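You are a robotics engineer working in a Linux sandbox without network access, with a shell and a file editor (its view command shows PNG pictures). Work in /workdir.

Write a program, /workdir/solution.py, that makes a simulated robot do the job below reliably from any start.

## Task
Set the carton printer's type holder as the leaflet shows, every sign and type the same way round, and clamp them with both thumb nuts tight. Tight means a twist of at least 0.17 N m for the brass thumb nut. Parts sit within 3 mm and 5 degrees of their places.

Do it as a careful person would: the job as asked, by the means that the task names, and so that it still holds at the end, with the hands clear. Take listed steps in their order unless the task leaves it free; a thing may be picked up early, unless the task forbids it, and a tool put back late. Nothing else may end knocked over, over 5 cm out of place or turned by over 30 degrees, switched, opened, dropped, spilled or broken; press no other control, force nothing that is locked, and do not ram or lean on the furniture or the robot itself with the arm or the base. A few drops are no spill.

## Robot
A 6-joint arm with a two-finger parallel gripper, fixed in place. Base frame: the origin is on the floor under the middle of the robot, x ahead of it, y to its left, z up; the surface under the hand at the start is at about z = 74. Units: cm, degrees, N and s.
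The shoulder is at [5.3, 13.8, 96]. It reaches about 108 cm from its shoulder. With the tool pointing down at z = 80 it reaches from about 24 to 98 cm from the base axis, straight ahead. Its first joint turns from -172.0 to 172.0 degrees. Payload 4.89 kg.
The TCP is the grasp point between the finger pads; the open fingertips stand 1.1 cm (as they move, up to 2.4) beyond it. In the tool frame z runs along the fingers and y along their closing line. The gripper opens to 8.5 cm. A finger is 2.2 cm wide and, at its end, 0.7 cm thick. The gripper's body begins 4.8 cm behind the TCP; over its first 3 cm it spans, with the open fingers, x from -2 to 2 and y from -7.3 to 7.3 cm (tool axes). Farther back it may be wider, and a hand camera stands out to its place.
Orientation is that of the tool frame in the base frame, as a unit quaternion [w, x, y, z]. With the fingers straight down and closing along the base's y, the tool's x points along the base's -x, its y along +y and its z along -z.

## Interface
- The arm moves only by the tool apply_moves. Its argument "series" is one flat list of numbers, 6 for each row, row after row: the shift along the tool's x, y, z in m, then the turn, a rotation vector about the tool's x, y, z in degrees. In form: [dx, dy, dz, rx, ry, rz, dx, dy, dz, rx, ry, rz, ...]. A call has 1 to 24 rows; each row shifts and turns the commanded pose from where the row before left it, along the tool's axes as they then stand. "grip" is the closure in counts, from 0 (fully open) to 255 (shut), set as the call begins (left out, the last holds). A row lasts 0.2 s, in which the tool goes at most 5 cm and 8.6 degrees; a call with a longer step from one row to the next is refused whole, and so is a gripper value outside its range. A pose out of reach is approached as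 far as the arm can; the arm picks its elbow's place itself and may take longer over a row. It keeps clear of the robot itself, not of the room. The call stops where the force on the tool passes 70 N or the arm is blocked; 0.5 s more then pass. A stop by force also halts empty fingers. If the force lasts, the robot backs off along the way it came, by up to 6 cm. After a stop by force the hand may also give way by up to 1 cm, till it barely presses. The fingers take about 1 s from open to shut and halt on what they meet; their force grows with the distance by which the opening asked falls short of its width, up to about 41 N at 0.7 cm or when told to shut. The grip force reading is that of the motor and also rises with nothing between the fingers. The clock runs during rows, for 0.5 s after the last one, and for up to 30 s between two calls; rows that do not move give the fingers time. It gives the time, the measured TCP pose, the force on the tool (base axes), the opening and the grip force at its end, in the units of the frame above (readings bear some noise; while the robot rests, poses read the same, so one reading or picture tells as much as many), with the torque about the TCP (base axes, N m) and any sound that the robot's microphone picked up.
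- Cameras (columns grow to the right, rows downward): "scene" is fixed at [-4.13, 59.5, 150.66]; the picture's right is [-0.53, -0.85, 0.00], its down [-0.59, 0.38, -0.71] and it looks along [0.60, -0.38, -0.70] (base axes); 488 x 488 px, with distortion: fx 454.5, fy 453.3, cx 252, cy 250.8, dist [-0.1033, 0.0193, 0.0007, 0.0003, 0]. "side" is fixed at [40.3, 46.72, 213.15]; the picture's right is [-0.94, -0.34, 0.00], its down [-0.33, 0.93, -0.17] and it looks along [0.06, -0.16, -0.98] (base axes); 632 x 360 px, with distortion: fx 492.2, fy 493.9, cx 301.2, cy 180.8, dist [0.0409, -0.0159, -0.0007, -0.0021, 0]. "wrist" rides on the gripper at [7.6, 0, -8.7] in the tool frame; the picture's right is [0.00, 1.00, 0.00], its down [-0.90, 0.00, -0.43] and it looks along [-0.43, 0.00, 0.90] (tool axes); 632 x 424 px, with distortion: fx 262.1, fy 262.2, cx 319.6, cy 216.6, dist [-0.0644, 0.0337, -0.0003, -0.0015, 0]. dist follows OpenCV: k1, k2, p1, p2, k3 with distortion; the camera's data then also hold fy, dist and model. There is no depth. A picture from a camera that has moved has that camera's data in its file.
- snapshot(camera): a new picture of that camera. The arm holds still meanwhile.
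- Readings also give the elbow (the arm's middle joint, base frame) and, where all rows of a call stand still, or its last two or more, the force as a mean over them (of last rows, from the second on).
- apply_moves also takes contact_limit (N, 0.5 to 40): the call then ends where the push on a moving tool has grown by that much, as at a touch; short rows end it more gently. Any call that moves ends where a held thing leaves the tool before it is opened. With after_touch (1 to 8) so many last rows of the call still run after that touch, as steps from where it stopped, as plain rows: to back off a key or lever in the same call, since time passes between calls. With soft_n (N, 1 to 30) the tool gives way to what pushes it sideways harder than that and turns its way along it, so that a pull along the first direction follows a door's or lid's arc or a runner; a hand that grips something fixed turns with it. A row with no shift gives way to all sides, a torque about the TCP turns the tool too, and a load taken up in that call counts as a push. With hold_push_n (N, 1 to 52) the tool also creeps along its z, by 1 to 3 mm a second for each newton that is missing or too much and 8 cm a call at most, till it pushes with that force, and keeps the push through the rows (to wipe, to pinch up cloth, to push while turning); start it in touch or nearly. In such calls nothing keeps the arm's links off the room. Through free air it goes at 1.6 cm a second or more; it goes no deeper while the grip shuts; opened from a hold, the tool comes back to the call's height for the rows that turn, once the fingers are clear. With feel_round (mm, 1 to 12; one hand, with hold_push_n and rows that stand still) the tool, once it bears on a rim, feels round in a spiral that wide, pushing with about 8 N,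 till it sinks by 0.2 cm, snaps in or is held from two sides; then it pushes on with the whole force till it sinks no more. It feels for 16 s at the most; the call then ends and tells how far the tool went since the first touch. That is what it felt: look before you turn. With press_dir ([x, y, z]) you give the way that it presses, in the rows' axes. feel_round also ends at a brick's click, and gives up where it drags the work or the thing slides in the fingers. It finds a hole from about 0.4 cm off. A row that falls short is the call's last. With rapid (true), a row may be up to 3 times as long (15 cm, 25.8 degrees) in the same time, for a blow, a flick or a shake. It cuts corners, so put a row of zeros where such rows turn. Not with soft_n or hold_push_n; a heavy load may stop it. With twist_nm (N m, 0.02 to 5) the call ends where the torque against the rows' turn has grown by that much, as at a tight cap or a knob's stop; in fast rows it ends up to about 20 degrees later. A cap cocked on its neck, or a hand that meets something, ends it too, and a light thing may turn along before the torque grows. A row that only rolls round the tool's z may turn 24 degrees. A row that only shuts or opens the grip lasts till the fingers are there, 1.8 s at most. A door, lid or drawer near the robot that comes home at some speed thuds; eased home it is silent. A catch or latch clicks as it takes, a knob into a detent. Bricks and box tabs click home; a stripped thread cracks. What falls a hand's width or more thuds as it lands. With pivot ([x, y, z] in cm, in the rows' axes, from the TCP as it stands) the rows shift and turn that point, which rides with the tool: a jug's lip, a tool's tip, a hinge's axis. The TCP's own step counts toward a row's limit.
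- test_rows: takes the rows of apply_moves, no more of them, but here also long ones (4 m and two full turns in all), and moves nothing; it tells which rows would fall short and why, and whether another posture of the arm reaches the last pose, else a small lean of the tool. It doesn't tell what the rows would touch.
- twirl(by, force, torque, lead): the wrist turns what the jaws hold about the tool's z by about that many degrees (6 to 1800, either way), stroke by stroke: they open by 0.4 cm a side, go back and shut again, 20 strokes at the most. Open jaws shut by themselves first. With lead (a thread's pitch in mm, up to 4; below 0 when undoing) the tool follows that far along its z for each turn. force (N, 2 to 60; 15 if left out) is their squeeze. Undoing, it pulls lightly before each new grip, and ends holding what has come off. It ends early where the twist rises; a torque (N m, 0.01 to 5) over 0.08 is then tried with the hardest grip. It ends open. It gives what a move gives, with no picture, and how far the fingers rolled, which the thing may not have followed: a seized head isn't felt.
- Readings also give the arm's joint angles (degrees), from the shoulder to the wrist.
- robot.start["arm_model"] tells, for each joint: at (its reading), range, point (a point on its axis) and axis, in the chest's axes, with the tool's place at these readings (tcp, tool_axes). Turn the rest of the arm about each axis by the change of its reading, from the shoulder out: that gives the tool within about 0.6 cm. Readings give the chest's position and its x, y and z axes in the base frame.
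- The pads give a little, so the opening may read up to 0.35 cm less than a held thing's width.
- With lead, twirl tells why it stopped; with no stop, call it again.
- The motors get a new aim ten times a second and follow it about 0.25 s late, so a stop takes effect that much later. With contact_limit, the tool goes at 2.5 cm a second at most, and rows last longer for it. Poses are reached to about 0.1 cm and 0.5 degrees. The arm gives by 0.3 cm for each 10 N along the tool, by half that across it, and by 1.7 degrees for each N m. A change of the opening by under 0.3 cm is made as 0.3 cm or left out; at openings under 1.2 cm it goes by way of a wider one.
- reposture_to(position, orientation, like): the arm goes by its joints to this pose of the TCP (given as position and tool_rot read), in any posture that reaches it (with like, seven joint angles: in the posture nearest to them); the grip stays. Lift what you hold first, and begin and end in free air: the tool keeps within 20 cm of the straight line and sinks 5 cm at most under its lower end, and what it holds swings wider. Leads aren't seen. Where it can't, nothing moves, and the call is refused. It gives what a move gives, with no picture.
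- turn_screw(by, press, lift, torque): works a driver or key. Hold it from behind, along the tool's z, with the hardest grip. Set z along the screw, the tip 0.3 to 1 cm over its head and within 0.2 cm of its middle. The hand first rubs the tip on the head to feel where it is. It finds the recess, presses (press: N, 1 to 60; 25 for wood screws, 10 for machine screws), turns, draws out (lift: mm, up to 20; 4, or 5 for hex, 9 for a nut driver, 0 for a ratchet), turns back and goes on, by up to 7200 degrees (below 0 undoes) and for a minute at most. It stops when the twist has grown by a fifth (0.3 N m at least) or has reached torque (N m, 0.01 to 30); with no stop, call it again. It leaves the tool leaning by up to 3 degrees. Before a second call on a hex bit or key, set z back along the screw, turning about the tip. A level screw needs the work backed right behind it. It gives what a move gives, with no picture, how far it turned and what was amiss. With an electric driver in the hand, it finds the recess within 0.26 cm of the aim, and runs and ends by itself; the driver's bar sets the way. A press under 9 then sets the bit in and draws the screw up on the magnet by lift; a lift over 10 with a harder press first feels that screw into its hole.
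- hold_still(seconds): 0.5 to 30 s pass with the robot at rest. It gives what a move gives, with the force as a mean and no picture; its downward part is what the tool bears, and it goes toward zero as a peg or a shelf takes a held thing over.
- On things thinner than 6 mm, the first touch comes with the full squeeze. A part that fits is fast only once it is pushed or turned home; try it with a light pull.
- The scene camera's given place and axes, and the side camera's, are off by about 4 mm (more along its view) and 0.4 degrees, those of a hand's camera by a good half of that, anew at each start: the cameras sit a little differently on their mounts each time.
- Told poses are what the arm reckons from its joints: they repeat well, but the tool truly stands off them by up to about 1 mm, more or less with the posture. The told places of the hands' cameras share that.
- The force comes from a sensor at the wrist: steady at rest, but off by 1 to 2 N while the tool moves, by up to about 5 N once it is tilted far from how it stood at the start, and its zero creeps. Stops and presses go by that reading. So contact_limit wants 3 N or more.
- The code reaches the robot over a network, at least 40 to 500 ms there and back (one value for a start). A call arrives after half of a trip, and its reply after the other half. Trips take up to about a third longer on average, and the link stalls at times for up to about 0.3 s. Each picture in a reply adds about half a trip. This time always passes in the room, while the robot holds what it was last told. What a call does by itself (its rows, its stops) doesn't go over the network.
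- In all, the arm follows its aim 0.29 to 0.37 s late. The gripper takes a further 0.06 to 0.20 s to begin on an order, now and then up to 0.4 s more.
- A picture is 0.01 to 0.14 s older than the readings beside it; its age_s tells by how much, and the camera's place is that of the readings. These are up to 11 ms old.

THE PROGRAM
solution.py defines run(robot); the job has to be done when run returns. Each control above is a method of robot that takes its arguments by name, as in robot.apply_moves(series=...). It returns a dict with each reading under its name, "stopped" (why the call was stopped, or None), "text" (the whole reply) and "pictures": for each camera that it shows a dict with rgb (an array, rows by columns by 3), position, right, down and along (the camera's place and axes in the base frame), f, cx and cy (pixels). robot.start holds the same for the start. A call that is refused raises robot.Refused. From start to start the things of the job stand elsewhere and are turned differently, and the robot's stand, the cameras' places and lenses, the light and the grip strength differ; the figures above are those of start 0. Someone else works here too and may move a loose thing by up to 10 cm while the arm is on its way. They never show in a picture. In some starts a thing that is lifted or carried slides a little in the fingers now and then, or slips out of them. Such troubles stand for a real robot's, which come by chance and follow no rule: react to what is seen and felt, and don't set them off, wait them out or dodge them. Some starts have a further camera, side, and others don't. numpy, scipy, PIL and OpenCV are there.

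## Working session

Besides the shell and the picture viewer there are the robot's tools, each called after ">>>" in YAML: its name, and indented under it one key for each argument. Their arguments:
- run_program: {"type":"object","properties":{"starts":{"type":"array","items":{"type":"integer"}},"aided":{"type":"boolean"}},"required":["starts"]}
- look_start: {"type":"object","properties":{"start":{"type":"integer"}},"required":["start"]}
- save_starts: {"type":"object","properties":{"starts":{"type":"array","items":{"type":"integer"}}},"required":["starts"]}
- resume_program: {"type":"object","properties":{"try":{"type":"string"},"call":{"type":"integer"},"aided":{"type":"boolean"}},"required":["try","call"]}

Start 0 reads:
clock: 0.0
position: [53.71, 16.11, 102.67]
tool_rot: [0.0, -0.003, 1.0, 0.003]
wrist_force: [0.0, 0.0, 0.0]
ft_torque: [0.0, 0.0, 0.0]
finger_gap: 8.52
finger_force: 0.2
joint angles: [3.1, 1.5, 0.0, 105.7, 107.2, 89.7, 2.8]
elbow: [7.11, 0.81, 138.51]
chest position: [-0.0, -0.02, 96.01]
chest axes: [[1.0, 0.0002, 0.0], [-0.0002, 1.0, 0.0], [0.0, 0.0, 1.0]]
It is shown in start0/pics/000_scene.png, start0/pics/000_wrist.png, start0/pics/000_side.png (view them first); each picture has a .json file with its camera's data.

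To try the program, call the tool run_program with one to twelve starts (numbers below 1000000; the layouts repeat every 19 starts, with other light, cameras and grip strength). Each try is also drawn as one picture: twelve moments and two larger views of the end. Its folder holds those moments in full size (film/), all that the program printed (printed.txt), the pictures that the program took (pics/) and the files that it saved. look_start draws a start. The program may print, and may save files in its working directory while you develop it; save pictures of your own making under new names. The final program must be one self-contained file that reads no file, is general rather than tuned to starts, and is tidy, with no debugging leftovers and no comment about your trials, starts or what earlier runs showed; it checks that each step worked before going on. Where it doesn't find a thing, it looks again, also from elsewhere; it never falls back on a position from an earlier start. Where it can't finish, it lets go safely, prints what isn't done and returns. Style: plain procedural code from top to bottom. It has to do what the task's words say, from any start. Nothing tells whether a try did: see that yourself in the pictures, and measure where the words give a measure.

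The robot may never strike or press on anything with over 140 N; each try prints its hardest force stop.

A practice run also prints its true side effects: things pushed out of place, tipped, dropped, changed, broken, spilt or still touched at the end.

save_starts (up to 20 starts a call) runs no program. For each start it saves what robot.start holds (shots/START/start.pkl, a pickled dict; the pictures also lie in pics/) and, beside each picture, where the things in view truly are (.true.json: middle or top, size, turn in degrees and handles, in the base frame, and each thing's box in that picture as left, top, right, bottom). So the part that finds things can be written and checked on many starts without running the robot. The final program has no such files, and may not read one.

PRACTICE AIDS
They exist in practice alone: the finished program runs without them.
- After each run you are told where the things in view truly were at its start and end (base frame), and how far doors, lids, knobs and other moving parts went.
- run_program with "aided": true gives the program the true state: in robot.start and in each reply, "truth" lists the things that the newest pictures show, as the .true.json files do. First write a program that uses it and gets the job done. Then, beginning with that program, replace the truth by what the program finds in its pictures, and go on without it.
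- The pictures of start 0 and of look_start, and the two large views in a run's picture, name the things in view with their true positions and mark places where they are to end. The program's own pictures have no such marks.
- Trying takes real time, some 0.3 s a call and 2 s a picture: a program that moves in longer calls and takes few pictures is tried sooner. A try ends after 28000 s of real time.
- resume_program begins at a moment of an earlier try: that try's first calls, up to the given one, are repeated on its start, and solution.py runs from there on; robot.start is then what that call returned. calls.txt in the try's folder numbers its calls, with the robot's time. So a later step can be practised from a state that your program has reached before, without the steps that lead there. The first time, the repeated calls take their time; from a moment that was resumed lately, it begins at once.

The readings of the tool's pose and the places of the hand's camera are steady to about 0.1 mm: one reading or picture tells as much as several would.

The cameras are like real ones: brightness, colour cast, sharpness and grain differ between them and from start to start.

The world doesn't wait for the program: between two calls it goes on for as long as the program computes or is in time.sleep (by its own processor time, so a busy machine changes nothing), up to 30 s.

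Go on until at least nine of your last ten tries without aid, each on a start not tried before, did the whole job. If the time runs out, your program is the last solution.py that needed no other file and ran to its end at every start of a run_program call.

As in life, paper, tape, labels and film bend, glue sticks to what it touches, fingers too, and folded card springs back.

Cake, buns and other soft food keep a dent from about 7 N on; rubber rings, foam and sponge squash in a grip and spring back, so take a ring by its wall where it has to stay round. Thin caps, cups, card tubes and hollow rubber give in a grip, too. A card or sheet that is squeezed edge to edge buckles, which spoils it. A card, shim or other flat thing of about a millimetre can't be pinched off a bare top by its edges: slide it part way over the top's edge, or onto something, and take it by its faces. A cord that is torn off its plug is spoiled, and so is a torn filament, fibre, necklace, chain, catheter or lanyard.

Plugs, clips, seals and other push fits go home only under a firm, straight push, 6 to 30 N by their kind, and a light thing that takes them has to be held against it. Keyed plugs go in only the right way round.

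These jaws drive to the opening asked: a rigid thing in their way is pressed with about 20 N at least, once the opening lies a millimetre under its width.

```bash
cd /workdir && ls -laR . | head -50 && cat start0/pics/*.json
```

```text
.:
total 16
drwxr-xr-x  4 agent agent 4096 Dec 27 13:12 .
drwxr-xr-x 22 root  root  4096 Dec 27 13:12 ..
drwxr-xr-x  2 agent agent 4096 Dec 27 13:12 pics
drwxr-xr-x  3 agent agent 4096 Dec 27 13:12 start0

./pics:
total 8
drwxr-xr-x 2 agent agent 4096 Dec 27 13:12 .
drwxr-xr-x 4 agent agent 4096 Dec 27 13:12 ..

./start0:
total 12
drwxr-xr-x 3 agent agent 4096 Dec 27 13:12 .
drwxr-xr-x 4 agent agent 4096 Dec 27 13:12 ..
drwxr-xr-x 2 agent agent 4096 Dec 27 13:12 pics

./start0/pics:
total 1052
drwxr-xr-x 2 agent agent   4096 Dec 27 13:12 .
drwxr-xr-x 3 agent agent   4096 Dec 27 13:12 ..
-rw-r--r-- 1 agent agent    273 Jan  1  1970 000_scene.json
-rw-r--r-- 1 agent agent 368518 Jan  1  1970 000_scene.png
-rw-r--r-- 1 agent agent    275 Jan  1  1970 000_side.json
-rw-r--r-- 1 agent agent 289900 Jan  1  1970 000_side.png
-rw-r--r-- 1 agent agent    273 Jan  1  1970 000_wrist.json
-rw-r--r-- 1 agent agent 394987 Jan  1  1970 000_wrist.png
{"position": [-4.13, 59.5, 150.66], "right": [-0.5346, -0.8451, 0.0], "down": [-0.594, 0.3758, -0.7113], "along": [0.6011, -0.3803, -0.7029], "f": 454.5, "cx": 252.0, "cy": 250.8, "fy": 453.3, "dist": [-0.1033, 0.0193, 0.0007, 0.0003, 0], "model": "radial", "age_s": 0.129}{"position": [40.3, 46.72, 213.15], "right": [-0.9404, -0.3401, 0.0], "down": [-0.3349, 0.926, -0.1742], "along": [0.0593, -0.1639, -0.9847], "f": 492.2, "cx": 301.2, "cy": 180.8, "fy": 493.9, "dist": [0.0409, -0.0159, -0.0007, -0.0021, 0], "model": "radial", "age_s": 0.121}{"position": [46.19, 16.13, 111.25], "right": [-0.0067, 1.0, 0.0032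], "down": [0.9034, 0.0046, 0.4288], "along": [0.4287, 0.0058, -0.9034], "f": 262.1, "cx": 319.6, "cy": 216.6, "fy": 262.2, "dist": [-0.0644, 0.0337, -0.0003, -0.0015, 0], "model": "radial", "age_s": 0.126}
```

View /workdir/start0/pics/000_scene.png

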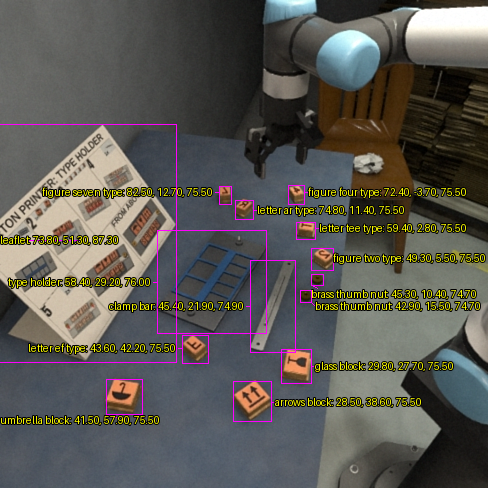

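View /workdir/start0/pics/000_wrist.png

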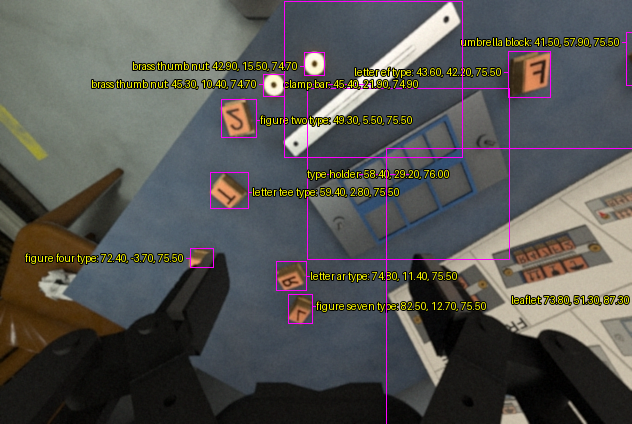

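View /workdir/start0/pics/000_side.png

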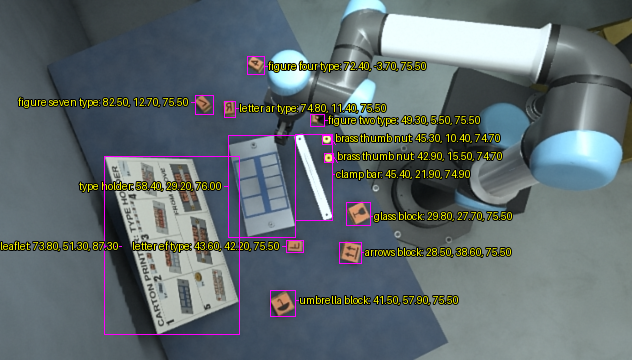

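>>> save_starts:
  starts: [0,1,2,3,4,5,6,7,8,9,10,11,12,13,14,15,16,17,18]

```text
shots/0: start.pkl, pics/000_scene.true.json, pics/000_wrist.true.json, pics/000_side.true.json
shots/1: start.pkl, pics/000_scene.true.json, pics/000_wrist.true.json, pics/000_side.true.json
shots/2: start.pkl, pics/000_scene.true.json, pics/000_wrist.true.json, pics/000_side.true.json
shots/3: start.pkl, pics/000_scene.true.json, pics/000_wrist.true.json, pics/000_side.true.json
shots/4: start.pkl, pics/000_scene.true.json, pics/000_wrist.true.json, pics/000_side.true.json
shots/5: start.pkl, pics/000_scene.true.json, pics/000_wrist.true.json, pics/000_side.true.json
shots/6: start.pkl, pics/000_scene.true.json, pics/000_wrist.true.json, pics/000_side.true.json
shots/7: start.pkl, pics/000_scene.true.json, pics/000_wrist.true.json, pics/000_side.true.json
shots/8: start.pkl, pics/000_scene.true.json, pics/000_wrist.true.json, pics/000_side.true.json
shots/9: start.pkl, pics/000_scene.true.json, pics/000_wrist.true.json, pics/000_side.true.json
shots/10: start.pkl, pics/000_scene.true.json, pics/000_wrist.true.json, pics/000_side.true.json
shots/11: start.pkl, pics/000_scene.true.json, pics/000_wrist.true.json, pics/000_side.true.json
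shots/12: start.pkl, pics/000_scene.true.json, pics/000_wrist.true.json, pics/000_side.true.json
shots/13: start.pkl, pics/000_scene.true.json, pics/000_wrist.true.json, pics/000_side.true.json
shots/14: start.pkl, pics/000_scene.true.json, pics/000_wrist.true.json, pics/000_side.true.json
shots/15: start.pkl, pics/000_scene.true.json, pics/000_wrist.true.json, pics/000_side.true.json
shots/16: start.pkl, pics/000_scene.true.json, pics/000_wrist.true.json, pics/000_side.true.json
shots/17: start.pkl, pics/000_scene.true.json, pics/000_wrist.true.json, pics/000_side.true.json
shots/18: start.pkl, pics/000_scene.true.json, pics/000_wrist.true.json, pics/000_side.true.json
```

```bash
cd /workdir && nproc && free -g && python3 -c "import cv2, scipy, numpy, PIL; print(cv2.__version__, scipy.__version__, numpy.__version__, PIL.__version__)"; python3 --version; pip list 2>/dev/null
```

```text
2
               total        used        free      shared  buff/cache   available
Mem:               3           0           3           0           0           3
Swap:              0           0           0
4.12.0 1.16.1 2.3.5 12.3.0
Python 3.13.15
```

```bash
cd /workdir && ls -R shots/0 && cat shots/0/pics/000_scene.true.json && python3 -c "
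import pickle
s=pickle.load(open('shots/0/start.pkl','rb'))
for k,v in s.items():
    if k=='pictures':
        for c,p in v.items(): print(c,{a:(b if a!='rgb' else b.shape) for a,b in p.items()})
    else: print(k,':',v)
"
```

```text
shots/0:
pics
start.pkl

shots/0/pics:
000_scene.json
000_scene.png
000_scene.true.json
000_side.json
000_side.png
000_side.true.json
000_wrist.json
000_wrist.png
000_wrist.true.json
{"time_s": 0.0, "things": [{"name": "type holder", "centre": [58.4, 29.2, 76.0], "size": [27.0, 13.6, 3.9], "yaw": -57.0, "tilt": 0, "foot_top_z": [74.0, 77.9], "box": [157, 230, 266, 333]}, {"name": "arrows block", "centre": [28.5, 38.6, 75.5], "size": [4.8, 5.2, 3.0], "yaw": -85.0, "tilt": 0, "foot_top_z": [74.0, 77.0], "box": [233, 381, 271, 421]}, {"name": "glass block", "centre": [29.8, 27.7, 75.5], "size": [4.8, 5.2, 3.0], "yaw": 136.0, "tilt": 0, "foot_top_z": [74.0, 77.0], "box": [281, 349, 311, 383]}, {"name": "umbrella block", "centre": [41.5, 57.9, 75.5], "size": [4.8, 5.2, 3.0], "yaw": 48.0, "tilt": 0, "foot_top_z": [74.0, 77.0], "box": [106, 379, 142, 414]}, {"name": "letter ar type", "centre": [74.8, 11.4, 75.5], "size": [2.8, 4.4, 3.0], "yaw": -156.0, "tilt": 0, "foot_top_z": [74.0, 77.0], "box": [235, 200, 253, 219]}, {"name": "figure four type", "centre": [72.4, -3.7, 75.5], "size": [2.8, 4.4, 3.0], "yaw": -102.0, "tilt": 0, "foot_top_z": [74.0, 77.0], "box": [288, 185, 304, 204]}, {"name": "figure seven type", "centre": [82.5, 12.7, 75.5], "size": [2.8, 4.4, 3.0], "yaw": 61.0, "tilt": 0, "foot_top_z": [74.0, 77.0], "box": [219, 186, 231, 204]}, {"name": "letter ef type", "centre": [43.6, 42.2, 75.5], "size": [2.8, 4.4, 3.0], "yaw": 106.0, "tilt": 0, "foot_top_z": [74.0, 77.0], "box": [182, 335, 208, 363]}, {"name": "figure two type", "centre":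 [49.3, 5.5, 75.5], "size": [2.8, 4.4, 3.0], "yaw": -78.0, "tilt": 0, "foot_top_z": [74.0, 77.0], "box": [311, 248, 333, 270]}, {"name": "clamp bar", "centre": [45.4, 21.9, 74.9], "size": [25.6, 2.6, 1.9], "yaw": -51.0, "tilt": 0, "foot_top_z": [74.0, 75.9], "box": [250, 260, 295, 352]}, {"name": "brass thumb nut", "centre": [45.3, 10.4, 74.7], "size": [2.5, 2.5, 1.4], "yaw": 98.0, "tilt": 0, "foot_top_z": [74.0, 75.4], "box": [311, 274, 323, 285]}, {"name": "brass thumb nut", "centre": [42.9, 15.5, 74.7], "size": [2.5, 2.5, 1.4], "yaw": -102.0, "tilt": 0, "foot_top_z": [74.0, 75.4], "box": [300, 290, 311, 302]}, {"name": "letter tee type", "centre": [59.4, 2.8, 75.5], "size": [2.8, 4.4, 3.0], "yaw": -45.0, "tilt": 0, "foot_top_z": [74.0, 77.0], "box": [296, 222, 315, 239]}, {"name": "leaflet", "centre": [73.8, 51.3, 87.3], "size": [42.0, 19.3, 26.5], "yaw": -51.0, "tilt": 0, "foot_top_z": [74.0, 100.5], "box": [-7, 124, 176, 362]}]}stopped : None
text : clock: 0.0
position: [53.71, 16.11, 102.67]
tool_rot: [0.0, -0.003, 1.0, 0.003]
wrist_force: [0.0, 0.0, 0.0]
ft_torque: [0.0, 0.0, 0.0]
finger_gap: 8.52
finger_force: 0.2
joint angles: [3.1, 1.5, 0.0, 105.7, 107.2, 89.7, 2.8]
elbow: [7.11, 0.81, 138.51]
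chest position: [-0.0, -0.02, 96.01]
chest axes: [[1.0, 0.0002, 0.0], [-0.0002, 1.0, 0.0], [0.0, 0.0, 1.0]]
clock : 0.0
position : [53.71, 16.11, 102.67]
tool_rot : [0.0, -0.003, 1.0, 0.003]
wrist_force : [0.0, 0.0, 0.0]
ft_torque : [0.0, 0.0, 0.0]
finger_gap : 8.52
finger_force : 0.2
joint angles : [3.1, 1.5, 0.0, 105.7, 107.2, 89.7, 2.8]
elbow : [7.11, 0.81, 138.51]
chest position : [-0.0, -0.02, 96.01]
chest axes : [[1.0, 0.0002, 0.0], [-0.0002, 1.0, 0.0], [0.0, 0.0, 1.0]]
scene {'position': array([ -4.13,  59.5 , 150.66]), 'right': array([-0.5346, -0.8451,  0.    ]), 'down': array([-0.594 ,  0.3758, -0.7113]), 'along': array([ 0.6011, -0.3803, -0.7029]), 'f': 454.5, 'cx': 252.0, 'cy': 250.8, 'fy': 453.3, 'dist': array([-0.1033,  0.0193,  0.0007,  0.0003,  0.    ]), 'model': 'radial', 'age_s': 0.129, 'rgb': (488, 488, 3)}
wrist {'position': array([ 46.19,  16.13, 111.25]), 'right': array([-0.0067,  1.    ,  0.0032]), 'down': array([0.9034, 0.0046, 0.4288]), 'along': array([ 0.4287,  0.0058, -0.9034]), 'f': 262.1, 'cx': 319.6, 'cy': 216.6, 'fy': 262.2, 'dist': array([-0.0644,  0.0337, -0.0003, -0.0015,  0.    ]), 'model': 'radial', 'age_s': 0.126, 'rgb': (424, 632, 3)}
side {'position': array([ 40.3 ,  46.72, 213.15]), 'right': array([-0.9404, -0.3401,  0.    ]), 'down': array([-0.3349,  0.926 , -0.1742]), 'along': array([ 0.0593, -0.1639, -0.9847]), 'f': 492.2, 'cx': 301.2, 'cy': 180.8, 'fy': 493.9, 'dist': array([ 0.0409, -0.0159, -0.0007, -0.0021,  0.    ]), 'model': 'radial', 'age_s': 0.121, 'rgb': (360, 632, 3)}
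arm_model : {'at': [3.07, 1.48, 0.0, 105.71, 107.17, 89.71, 2.83], 'range': [[-170.0, 170.0], [-95.0, 112.0], [0.0, 0.0], [2.0, 164.0], [-66.0, 273.0], [-170.0, 170.0], [-175.0, 175.0]], 'point': [[6.0, 0.0, 0.0], [5.26, 13.78, 0.0], [5.26, 13.78, 0.0], [7.06, 0.76, 42.49], [44.45, 2.77, 30.9], [43.77, 15.45, 30.9], [53.75, 16.03, 20.9]], 'axis': [[0.0, 0.0, 1.0], [-0.0536, 0.9986, 0.0], [0.0, 0.0, 0.0], [-0.0536, 0.9986, 0.0], [0.0536, -0.9986, 0.0], [-0.9986, -0.0536, 0.0003], [-0.0006, 0.005, -1.0]], 'slides': [False, False, False, False, False, False, False], 'tcp': [53.74, 16.11, 6.69], 'tool_axes': [[-1.0, -0.0043, 0.0006], [-0.0043, 1.0, 0.005], [-0.0006, 0.005, -1.0]]}
```

```bash
cd /workdir && cat > mont.py <<'E'
import pickle,cv2,numpy as np,sys
def load(i): return pickle.load(open(f'shots/{i}/start.pkl','rb'))
for cam in ['scene','wrist']:
  for k,ids in enumerate([range(0,6),range(6,12),range(12,19)]):
    ims=[]
    for i in ids:
        im=load(i)['pictures'][cam]['rgb'][...,::-1].copy()
        cv2.putText(im,str(i),(5,25),0,1,(0,255,0),2); ims.append(im)
    h=max(a.shape[0] for a in ims); w=max(a.shape[1] for a in ims)
    n=3 if len(ims)<=6 else 4
    M=np.zeros((2*h,n*w,3),np.uint8)
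    for j,a in enumerate(ims): M[j//n*h:j//n*h+a.shape[0],j%n*w:j%n*w+a.shape[1]]=a
    cv2.imwrite(f'm_{cam}_{k}.png',M)
E
python3 mont.py; python3 -c "
import pickle,json
for i in range(19):
    s=pickle.load(open(f'shots/{i}/start.pkl','rb'))
    print(i,s['position'],s['tool_rot'],s['joint angles'],s['chest position'],{c:(p['rgb'].shape[:2],p['f'],list(map(float,p['position']))) for c,p in s['pictures'].items()})
"
```

```text
0 [53.71, 16.11, 102.67] [0.0, -0.003, 1.0, 0.003] [3.1, 1.5, 0.0, 105.7, 107.2, 89.7, 2.8] [-0.0, -0.02, 96.01] {'scene': ((488, 488), 454.5, [-4.13, 59.5, 150.66]), 'wrist': ((424, 632), 262.1, [46.19, 16.13, 111.25]), 'side': ((360, 632), 492.2, [40.3, 46.72, 213.15])}
1 [52.97, 31.52, 106.77] [0.001, -0.001, 1.0, 0.0] [20.2, 8.6, 0.0, 91.8, 100.5, 90.0, 20.1] [-0.02, 0.0, 95.99] {'scene': ((488, 488), 594.9, [98.45, -62.94, 172.55]), 'wrist': ((424, 632), 262.1, [45.37, 31.56, 115.39]), 'side': ((360, 632), 492.2, [61.15, 36.82, 214.68])}
2 [46.34, -6.74, 99.11] [0.0, -0.001, 1.0, -0.001] [-28.6, -10.6, 0.0, 122.2, 111.7, 90.0, -28.7] [-0.02, -0.01, 96.0] {'scene': ((488, 488), 504.6, [78.8, -46.98, 148.53]), 'wrist': ((424, 632), 262.1, [38.69, -6.75, 107.69]), 'side': ((360, 632), 326.7, [53.9, 3.22, 182.59])}
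3 [54.4, 13.53, 100.2] [0.001, 0.0, 1.0, 0.0] [0.1, 2.5, 0.0, 108.6, 111.2, 90.0, 0.1] [-0.0, 0.01, 96.0] {'scene': ((488, 488), 587.4, [73.51, -85.09, 163.65]), 'wrist': ((424, 632), 262.1, [46.74, 13.55, 108.75]), 'side': ((360, 632), 492.2, [8.05, 15.0, 207.86])}
4 [57.99, -15.27, 102.85] [0.001, 0.0, 1.0, 0.0] [-30.7, 6.6, 0.0, 99.9, 106.6, 90.0, -30.7] [0.0, 0.02, 96.01] {'scene': ((488, 488), 594.9, [-17.45, 48.51, 180.99]), 'wrist': ((424, 632), 262.1, [50.33, -15.37, 111.38]), 'side': ((360, 632), 391.2, [53.03, -4.7, 174.83])}
5 [50.61, 24.05, 98.84] [-0.001, 0.0, 1.0, 0.0] [13.0, 3.8, 0.0, 109.3, 113.0, 90.0, 13.0] [0.0, 0.01, 96.0] {'scene': ((488, 488), 594.9, [75.18, -86.77, 161.99]), 'wrist': ((424, 632), 262.1, [43.11, 23.98, 107.43]), 'side': ((360, 632), 398.5, [83.1, -2.35, 175.38])}
6 [29.04, 57.0, 99.15] [0.001, 0.0, 1.0, -0.001] [55.4, 17.9, 0.0, 91.6, 109.5, 90.1, 55.4] [0.01, 0.01, 96.0] {'scene': ((488, 488), 479.7, [68.0, -51.32, 136.68]), 'wrist': ((424, 632), 262.1, [21.38, 57.1, 107.69]), 'side': ((360, 632), 380.2, [44.81, -1.91, 179.88])}
7 [55.95, 1.66, 106.86] [-0.002, -0.002, 1.0, -0.001] [-13.6, -0.4, 0.0, 101.2, 100.7, 90.1, -13.8] [0.0, -0.0, 96.0] {'scene': ((488, 488), 456.7, [-5.15, 66.07, 141.04]), 'wrist': ((424, 632), 262.1, [48.47, 1.72, 115.47]), 'side': ((360, 632), 419.2, [60.86, 3.28, 175.73])}
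8 [54.12, -14.26, 100.16] [0.0, 0.0, 1.0, 0.0] [-32.0, 2.4, 0.0, 108.7, 111.1, 90.0, -32.0] [0.01, 0.01, 96.01] {'scene': ((488, 488), 557.2, [-12.93, 30.57, 148.56]), 'wrist': ((424, 632), 262.1, [46.67, -14.23, 108.68]), 'side': ((360, 632), 492.2, [21.18, 4.87, 208.06])}
9 [27.1, 34.0, 101.58] [-0.001, -0.001, 1.0, -0.001] [38.6, -13.2, 0.0, 120.4, 107.0, 90.0, 38.5] [0.01, -0.0, 96.01] {'scene': ((488, 488), 460.9, [59.35, -33.28, 154.09]), 'wrist': ((424, 632), 262.1, [19.54, 34.07, 110.2]), 'side': ((360, 632), 492.2, [25.71, 12.69, 212.68])}
10 [56.21, -22.6, 101.02] [0.0, 0.0, 1.0, 0.0] [-38.3, 8.6, 0.0, 100.5, 109.1, 90.0, -38.3] [0.0, 0.01, 96.01] {'scene': ((488, 488), 505.1, [93.31, -49.01, 134.67]), 'wrist': ((424, 632), 262.1, [48.64, -22.7, 109.61]), 'side': ((360, 632), 489.8, [38.56, -19.81, 173.99])}
11 [64.12, -1.94, 103.22] [0.0, 0.0, 1.0, 0.0] [-15.2, 11.9, 0.0, 93.1, 104.9, 90.0, -15.3] [0.02, -0.01, 96.01] {'scene': ((488, 488), 436.3, [1.06, 44.48, 166.5]), 'wrist': ((424, 632), 262.1, [56.54, -1.86, 111.79]), 'side': ((360, 632), 438.1, [52.62, 8.99, 181.53])}
12 [45.7, 36.7, 105.33] [0.0, 0.0, 1.0, 0.0] [28.4, 5.7, 0.0, 97.3, 102.9, 90.0, 28.4] [0.01, 0.01, 96.0] {'scene': ((488, 488), 594.9, [67.0, -59.77, 187.84]), 'wrist': ((424, 632), 262.1, [38.13, 36.81, 113.87]), 'side': ((360, 632), 371.2, [86.6, 28.14, 181.81])}
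13 [56.04, 0.02, 103.43] [0.0, 0.0, 1.0, 0.0] [-15.5, 0.8, 0.0, 105.3, 106.1, 90.0, -15.5] [-0.01, -0.01, 96.0] {'scene': ((488, 488), 594.9, [111.8, -69.92, 151.86]), 'wrist': ((424, 632), 262.1, [48.44, -0.08, 112.0]), 'side': ((360, 632), 492.2, [49.55, 9.72, 175.05])}
14 [40.6, 35.96, 102.1] [0.0, 0.0, 1.0, 0.0] [30.5, 1.1, 0.0, 107.0, 108.1, 90.0, 30.5] [0.01, -0.01, 96.01] {'scene': ((488, 488), 594.9, [95.95, -51.79, 181.97]), 'wrist': ((424, 632), 262.1, [32.92, 35.86, 110.63]), 'side': ((360, 632), 425.2, [58.44, -3.33, 177.65])}
15 [41.58, 42.74, 105.51] [0.0, 0.0, 1.0, 0.0] [36.3, 7.7, 0.0, 94.7, 102.3, 90.0, 36.2] [-0.01, -0.0, 95.98] {'scene': ((488, 488), 471.4, [67.72, -37.22, 164.75]), 'wrist': ((424, 632), 262.1, [33.95, 42.77, 114.12]), 'side': ((360, 632), 458.6, [76.45, 1.47, 221.68])}
16 [57.78, -8.0, 102.02] [0.0, 0.0, 1.0, 0.0] [-23.6, 4.5, 0.0, 103.5, 108.0, 90.0, -23.6] [-0.0, 0.01, 96.0] {'scene': ((488, 488), 520.8, [-7.36, 42.69, 159.98]), 'wrist': ((424, 632), 262.1, [50.22, -8.11, 110.56]), 'side': ((360, 632), 406.6, [37.81, 5.31, 181.19])}
17 [54.25, -2.75, 97.96] [0.0, -0.001, 1.0, -0.001] [-19.3, 1.1, 0.0, 113.6, 114.7, 90.1, -19.4] [0.01, 0.01, 96.0] {'scene': ((488, 488), 443.0, [-16.38, 55.72, 144.48]), 'wrist': ((424, 632), 262.1, [46.67, -2.84, 106.5]), 'side': ((360, 632), 313.5, [60.46, 23.15, 188.97])}
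18 [52.94, 18.4, 97.93] [0.001, -0.001, 1.0, 0.0] [6.0, 3.9, 0.0, 110.6, 114.6, 90.0, 6.0] [-0.01, -0.01, 95.99] {'scene': ((488, 488), 478.7, [83.64, -51.72, 145.03]), 'wrist': ((424, 632), 262.1, [45.31, 18.32, 106.51]), 'side': ((360, 632), 318.4, [70.29, 33.29, 184.93])}
```

View /workdir/m_scene_0.png

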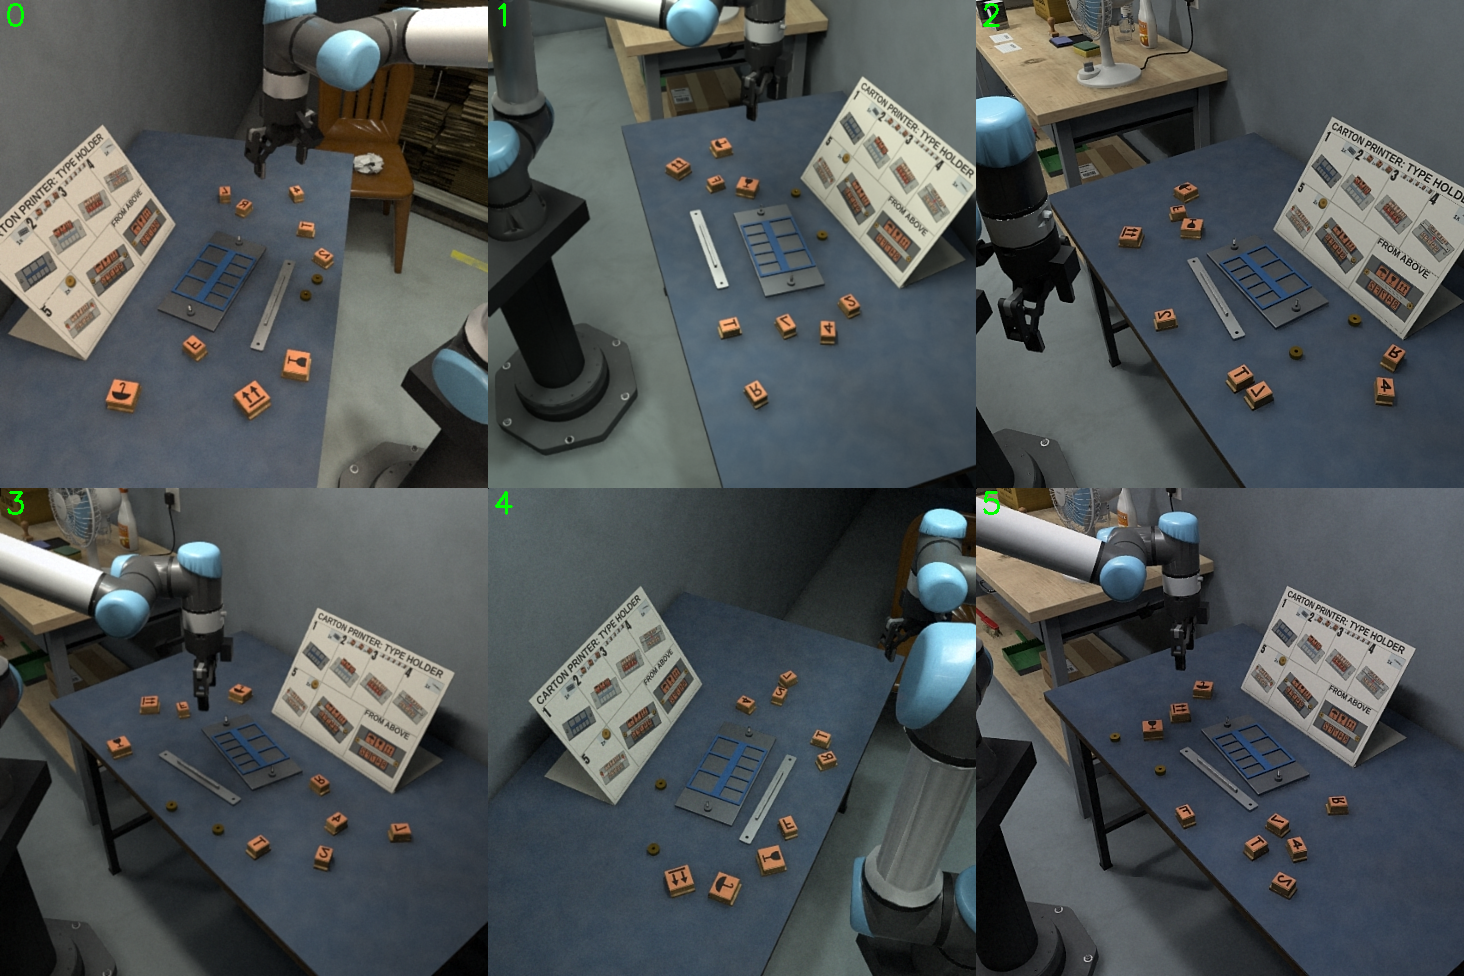

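View /workdir/m_scene_1.png

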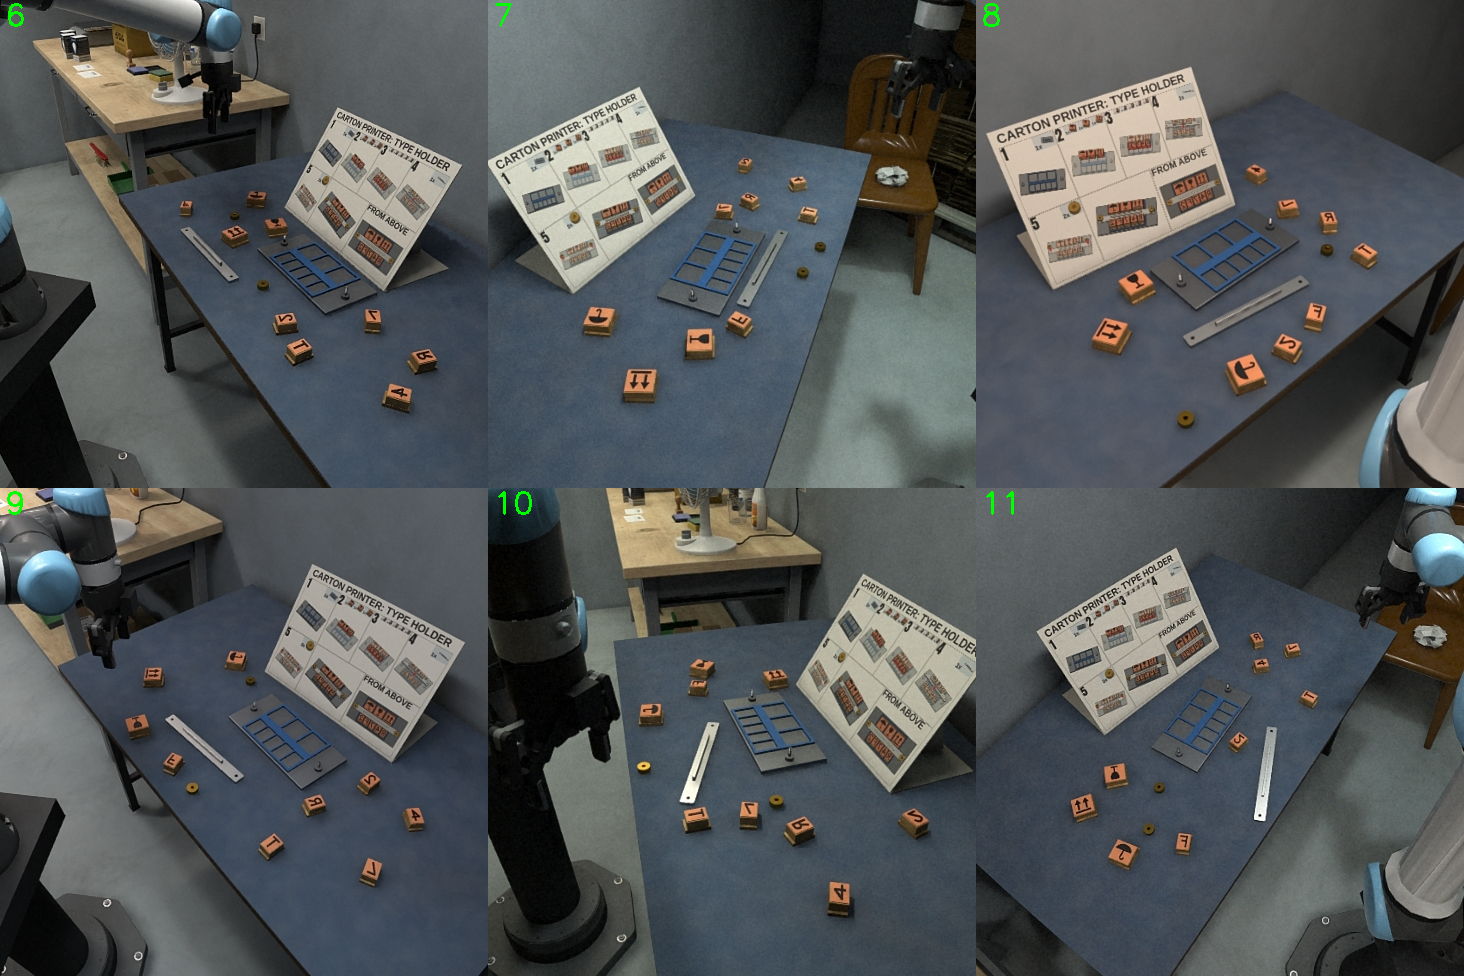

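View /workdir/m_scene_2.png

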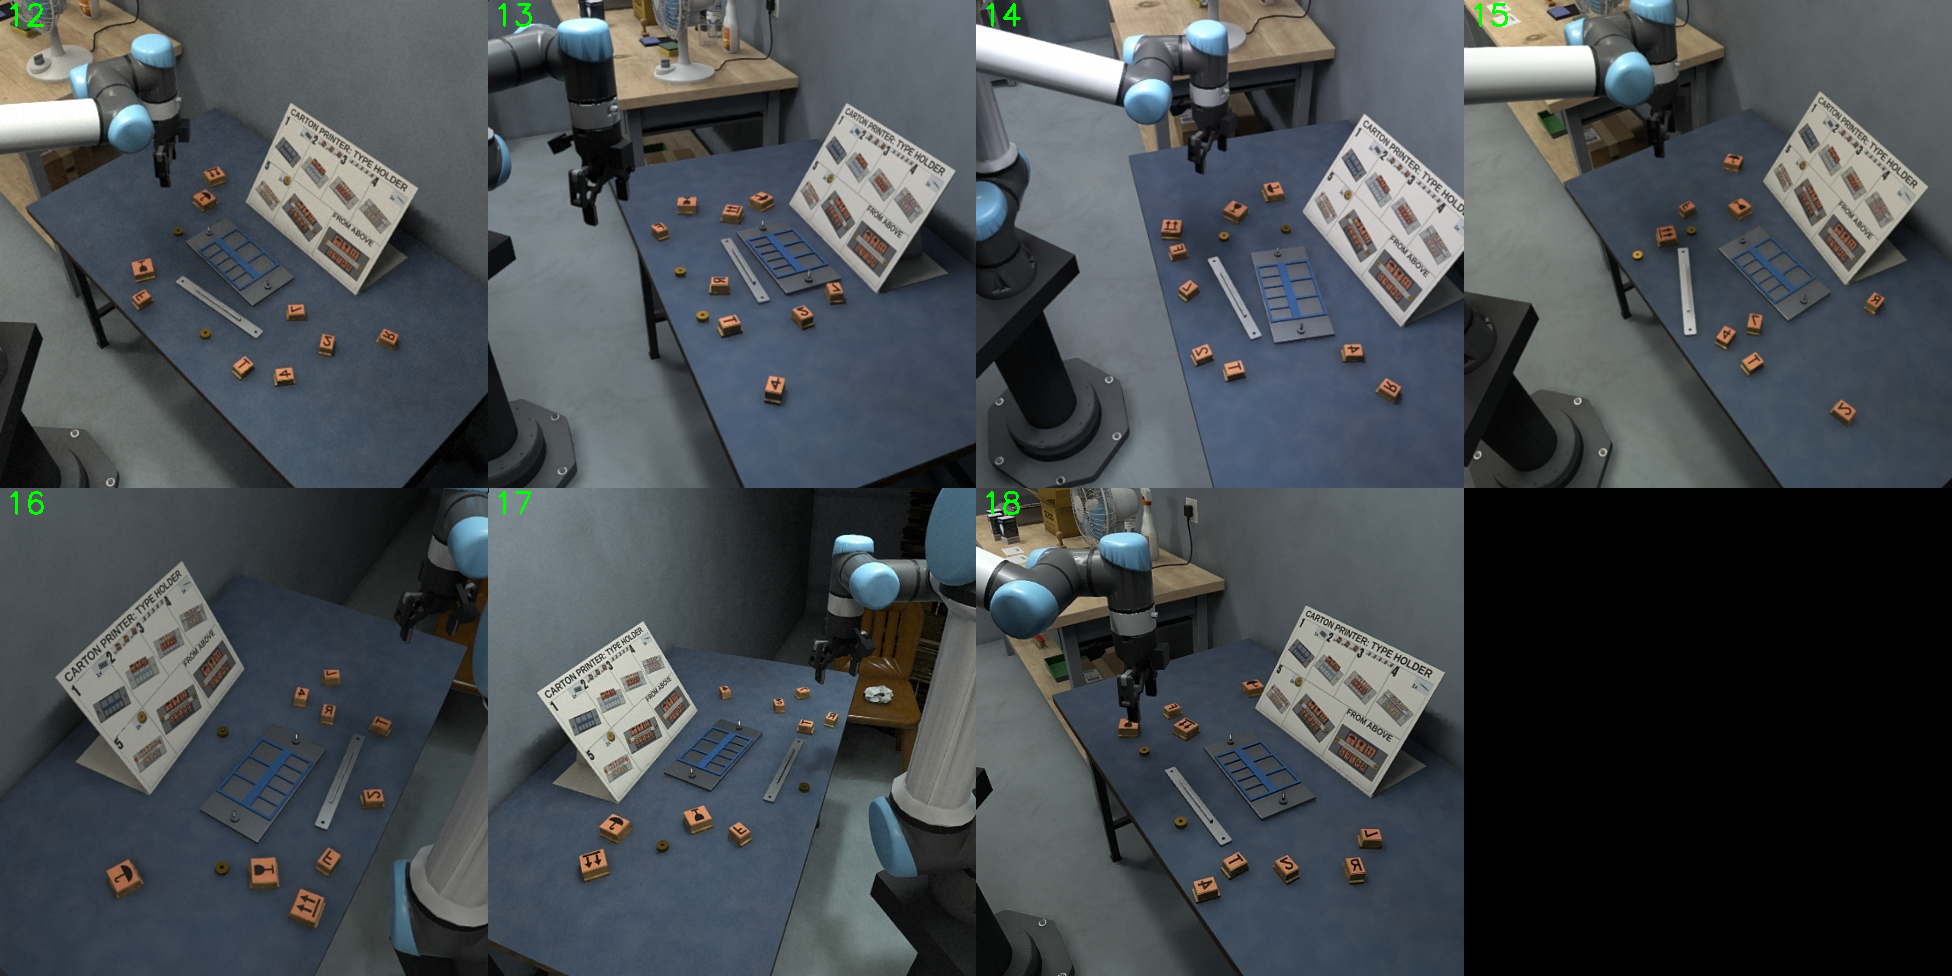

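View /workdir/m_wrist_0.png

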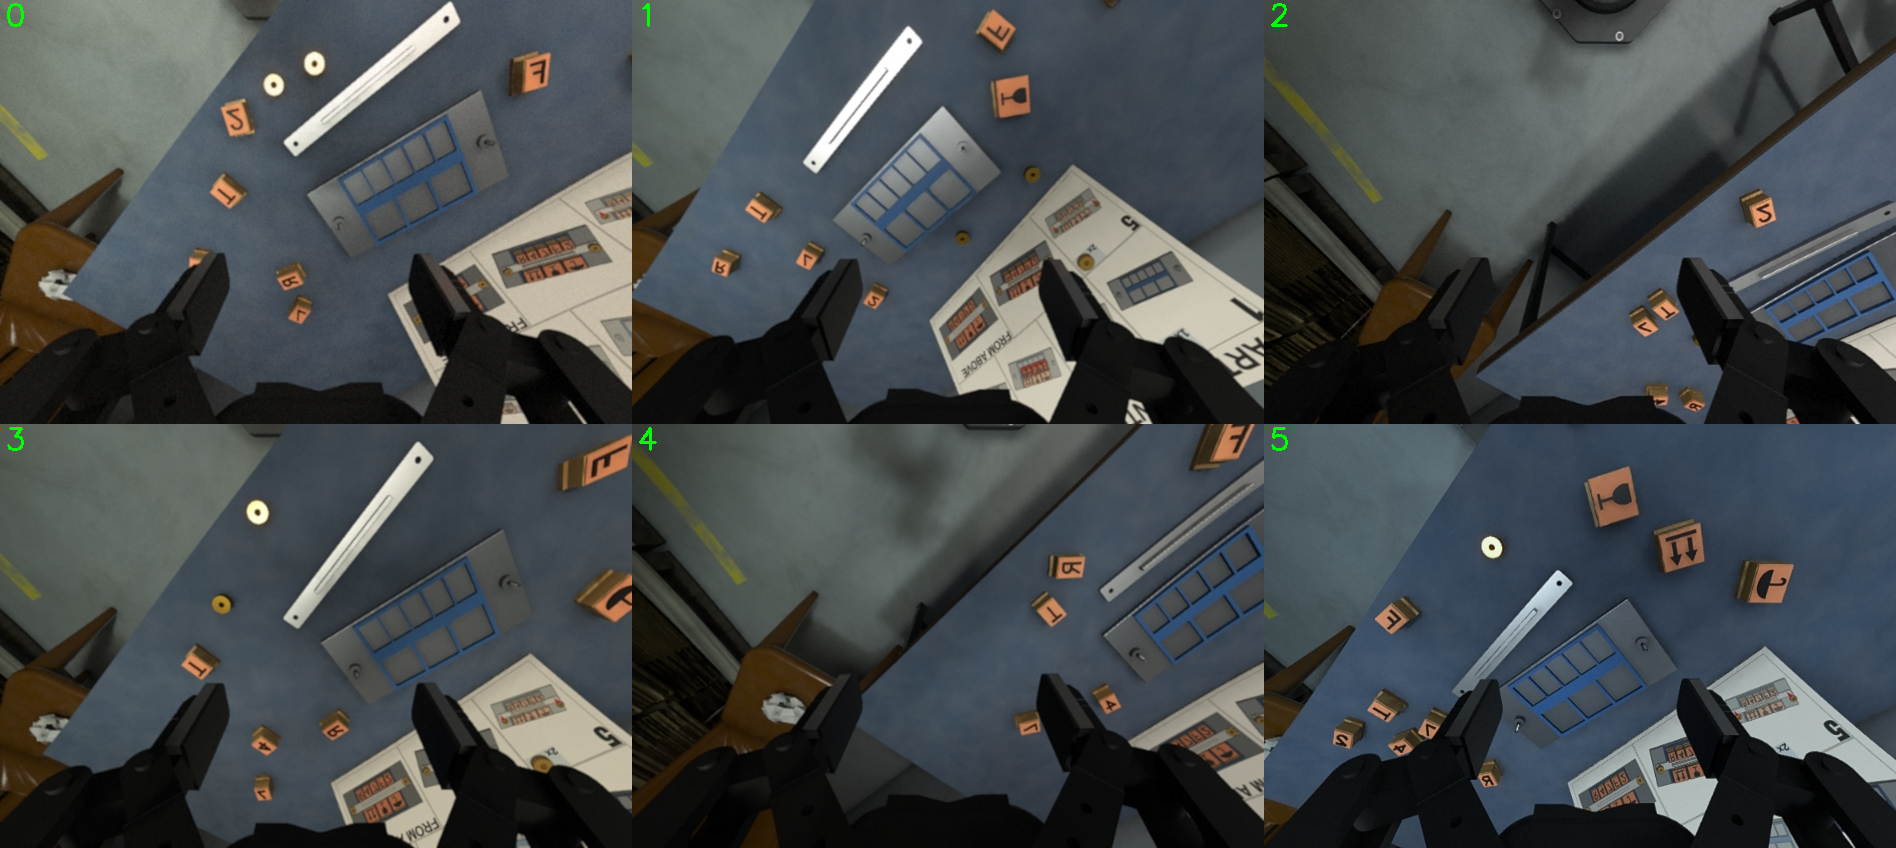

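```bash
cd /workdir && python3 -c "
import pickle,json,numpy as np
for i in range(19):
    T={}
    for c in ['scene','side','wrist']:
        try: t=json.load(open(f'shots/{i}/pics/000_{c}.true.json'))['things']
        except: continue
        for a in t: T[(a['name'],tuple(a['centre']))]=a
    h=[a for a in T.values() if a['name']=='type holder'][0]
    y=np.radians(h['yaw']);R=np.array([[np.cos(y),np.sin(y)],[-np.sin(y),np.cos(y)]])
    print(i,'holder',h['centre'],h['yaw'],h['size'],len(T))
    print('   ',' '.join('%s(%.0f,%.0f,%d)'%(a['name'].split()[-2][:4] if ' ' in a['name'] else a['name'],*(R@(np.array(a['centre'][:2])-h['centre'][:2])),(a['yaw']-h['yaw']+180)%360-180) for a in T.values() if a is not h), set((tuple(a['size']),a['tilt']) for a in T.values()) if i in(0,1,7) else '')
"
```

```text
0 holder [58.4, 29.2, 76.0] -57.0 [27.0, 13.6, 3.9] 14
    arro(-24,-20,-28) glas(-14,-25,-167) umbr(-33,1,105) ar(24,4,-99) four(35,-6,-45) seve(27,11,118) ef(-19,-5,163) two(15,-21,-21) clam(-1,-15,6) thum(9,-21,155) thum(3,-20,-45) tee(23,-14,12) leaflet(-10,25,6) {((2.5, 2.5, 1.4), 0), ((42.0, 19.3, 26.5), 0), ((25.6, 2.6, 1.9), 0), ((27.0, 13.6, 3.9), 0), ((4.8, 5.2, 3.0), 0), ((2.8, 4.4, 3.0), 0)}
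1 holder [61.0, 25.0, 76.0] -47.0 [27.0, 13.6, 3.9] 13
    arro(-33,-17,124) glas(-21,-1,57) umbr(-39,-4,-172) ar(36,-15,-74) four(26,3,-108) seve(23,-5,100) ef(-25,-9,14) two(21,10,-78) clam(-4,-15,2) thum(-17,10,139) thum(-1,11,84) leaflet(-4,27,12) {((2.5, 2.5, 1.4), 0), ((42.0, 19.3, 26.5), 0), ((25.6, 2.6, 1.9), 0), ((27.0, 13.6, 3.9), 0), ((4.8, 5.2, 3.0), 0), ((2.8, 4.4, 3.0), 0)}
2 holder [70.0, 34.3, 76.0] -46.0 [27.0, 13.6, 3.9] 13
    arro(-28,-19,-38) glas(-23,-5,-129) umbr(-38,1,100) ar(31,7,-164) four(36,0,49) seve(25,-19,178) ef(-31,-5,163) two(0,-24,-16) clam(-1,-12,172) thum(20,8,82) thum(20,-7,-21) tee(20,-19,1) 
3 holder [61.4, 28.5, 76.0] -55.0 [27.0, 13.6, 3.9] 14
    arro(-29,-15,-25) glas(-16,-28,91) umbr(-22,10,-155) ar(20,7,-83) four(32,3,10) seve(41,13,153) ef(-23,-8,-102) two(38,-5,-140) clam(3,-15,18) thum(21,-19,70) thum(10,-25,-69) tee(30,-15,10) leaflet(7,26,10) 
4 holder [62.0, 22.9, 76.0] -42.0 [27.0, 13.6, 3.9] 13
    arro(-30,-2,132) glas(-18,-18,-143) umbr(-28,-11,1) ar(11,-20,-135) four(20,4,168) seve(33,-3,58) ef(-10,-18,133) two(26,-3,88) clam(-3,-11,-3) thum(-10,12,7) thum(-25,6,-92) tee(16,-17,-3) 
5 holder [66.2, 22.8, 76.0] -53.0 [27.0, 13.6, 3.9] 14
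    arro(-22,-8,-20) glas(-18,-18,69) umbr(-29,2,-127) ar(25,6,155) four(31,-9,77) seve(24,-8,108) ef(12,-24,88) two(37,-16,116) clam(4,-12,10) thum(-4,-22,36) thum(-21,-27,-60) leaflet(-6,24,8) tee(27,-15,8) 
6 holder [57.6, 36.4, 76.0] -45.0 [27.0, 13.6, 3.9] 13
    arro(-20,-9,97) glas(-19,2,74) umbr(-35,5,-131) ar(33,-0,165) four(37,-9,128) seve(20,-1,53) ef(-39,-14,-122) two(13,-16,-18) clam(-18,-18,2) thum(-30,-4,-110) thum(-1,-13,-100) leaflet(-7,19,-3) 
7 holder [63.8, 40.3, 76.0] -46.0 [27.0, 13.6, 3.9] 13
    arro(-33,-1,112) glas(-21,-7,-156) umbr(-24,13,107) ar(24,1,-17) four(36,-8,39) seve(17,5,14) ef(-14,-11,169) two(40,9,-92) clam(4,-10,0) thum(14,-20,69) thum(4,-18,-126) tee(24,-14,1) {((2.5, 2.5, 1.4), 0), ((25.6, 2.6, 1.9), 0), ((27.0, 13.6, 3.9), 0), ((4.8, 5.2, 3.0), 0), ((2.8, 4.4, 3.0), 0)}
8 holder [65.9, 36.4, 76.0] -44.0 [27.0, 13.6, 3.9] 13
    arro(-28,-2,-149) glas(-18,4,-4) umbr(-17,-23,70) ar(21,-7,-36) four(22,15,4) seve(18,1,58) ef(0,-22,-61) two(-8,-24,-163) clam(-6,-13,-8) thum(-28,-22,-70) thum(15,-12,22) tee(19,-19,-1) 
9 holder [60.4, 38.8, 76.0] -47.0 [27.0, 13.6, 3.9] 12
    arro(-37,-15,-35) glas(-23,-26,-106) umbr(-29,7,131) ar(18,-8,-17) four(33,6,58) seve(36,-9,-153) ef(-8,-25,-155) two(21,6,2) clam(-9,-17,6) thum(-21,5,40) thum(-0,-25,-77) 
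10 holder [53.5, 30.6, 76.0] -42.0 [27.0, 13.6, 3.9] 13
    arro(-19,8,90) glas(-29,-8,-130) umbr(-12,-24,-12) ar(30,-6,-169) four(44,-6,-117) seve(24,-13,68) ef(-20,-11,154) two(35,13,-79) clam(6,-17,154) thum(5,-28,-41) thum(22,-7,-71) tee(23,-22,-3) 
11 holder [65.2, 38.3, 76.0] -42.0 [27.0, 13.6, 3.9] 13
    arro(-35,10,-37) glas(-24,9,135) umbr(-39,-5,-80) ar(32,2,-37) four(24,-4,43) seve(34,-9,44) ef(-30,-14,-65) two(-1,-11,79) clam(-5,-21,-158) thum(-31,-6,68) thum(-22,-2,127) tee(20,-20,-3) 
12 holder [60.2, 38.0, 76.0] -48.0 [27.0, 13.6, 3.9] 13
    arro(-28,14,-102) glas(-12,-21,-112) umbr(-22,6,1) ar(41,11,-70) four(33,-14,147) seve(22,-0,142) ef(-4,-26,-180) two(33,-1,-144) clam(8,-13,10) thum(13,-20,75) thum(-18,-6,148) leaflet(6,24,0) 
13 holder [74.4, 38.8, 76.0] -42.0 [27.0, 13.6, 3.9] 13
    arro(-21,-4,143) glas(-30,-13,-113) umbr(-24,5,-68) ar(6,-19,156) four(37,-21,-129) seve(18,2,-106) ef(-20,-24,100) two(22,-8,-86) clam(1,-11,-4) thum(13,-26,142) thum(-3,-25,83) tee(19,-22,-3) 
14 holder [63.5, 31.7, 76.0] -51.0 [27.0, 13.6, 3.9] 13
    arro(-24,-25,77) glas(-28,-8,47) umbr(-34,3,-177) ar(29,14,-48) four(19,9,-8) seve(-4,-23,-144) ef(-16,-24,9) two(14,-22,15) clam(-1,-13,14) thum(-20,4,-178) thum(-20,-12,156) leaflet(-9,25,17) 
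15 holder [67.8, 36.4, 76.0] -43.0 [27.0, 13.6, 3.9] 12
    arro(-24,-15,-23) glas(-21,6,-88) umbr(-38,18,33) ar(22,12,11) four(9,-21,-159) seve(10,-14,42) ef(-30,-5,178) two(36,-13,-79) clam(-8,-20,150) thum(-23,-9,-12) thum(-24,-24,30) 
16 holder [53.0, 24.1, 76.0] -49.0 [27.0, 13.6, 3.9] 13
    arro(-20,-21,10) glas(-18,-11,37) umbr(-33,9,-113) ar(22,-2,-71) four(24,6,-71) seve(34,3,33) ef(-10,-20,86) two(7,-21,-144) clam(9,-13,10) thum(-21,-4,-85) thum(5,15,-107) tee(26,-14,4) 
17 holder [67.8, 22.3, 76.0] -55.0 [27.0, 13.6, 3.9] 13
    arro(-43,1,143) glas(-23,-10,146) umbr(-34,4,-88) ar(28,-21,-90) four(26,13,-41) seve(38,-8,-127) ef(-22,-20,160) two(27,-5,126) clam(3,-18,7) thum(-32,-7,-13) thum(-2,-25,171) tee(21,-16,10) 
18 holder [73.1, 30.5, 76.0] -50.0 [27.0, 13.6, 3.9] 13
    arro(-22,-8,-160) glas(-29,-20,-116) umbr(-31,17,86) ar(33,1,67) four(24,-24,-9) seve(28,9,149) ef(-31,-8,6) two(27,-10,-87) clam(3,-17,-178) thum(-19,-20,-116) thum(7,-22,127) tee(21,-17,5) 
```

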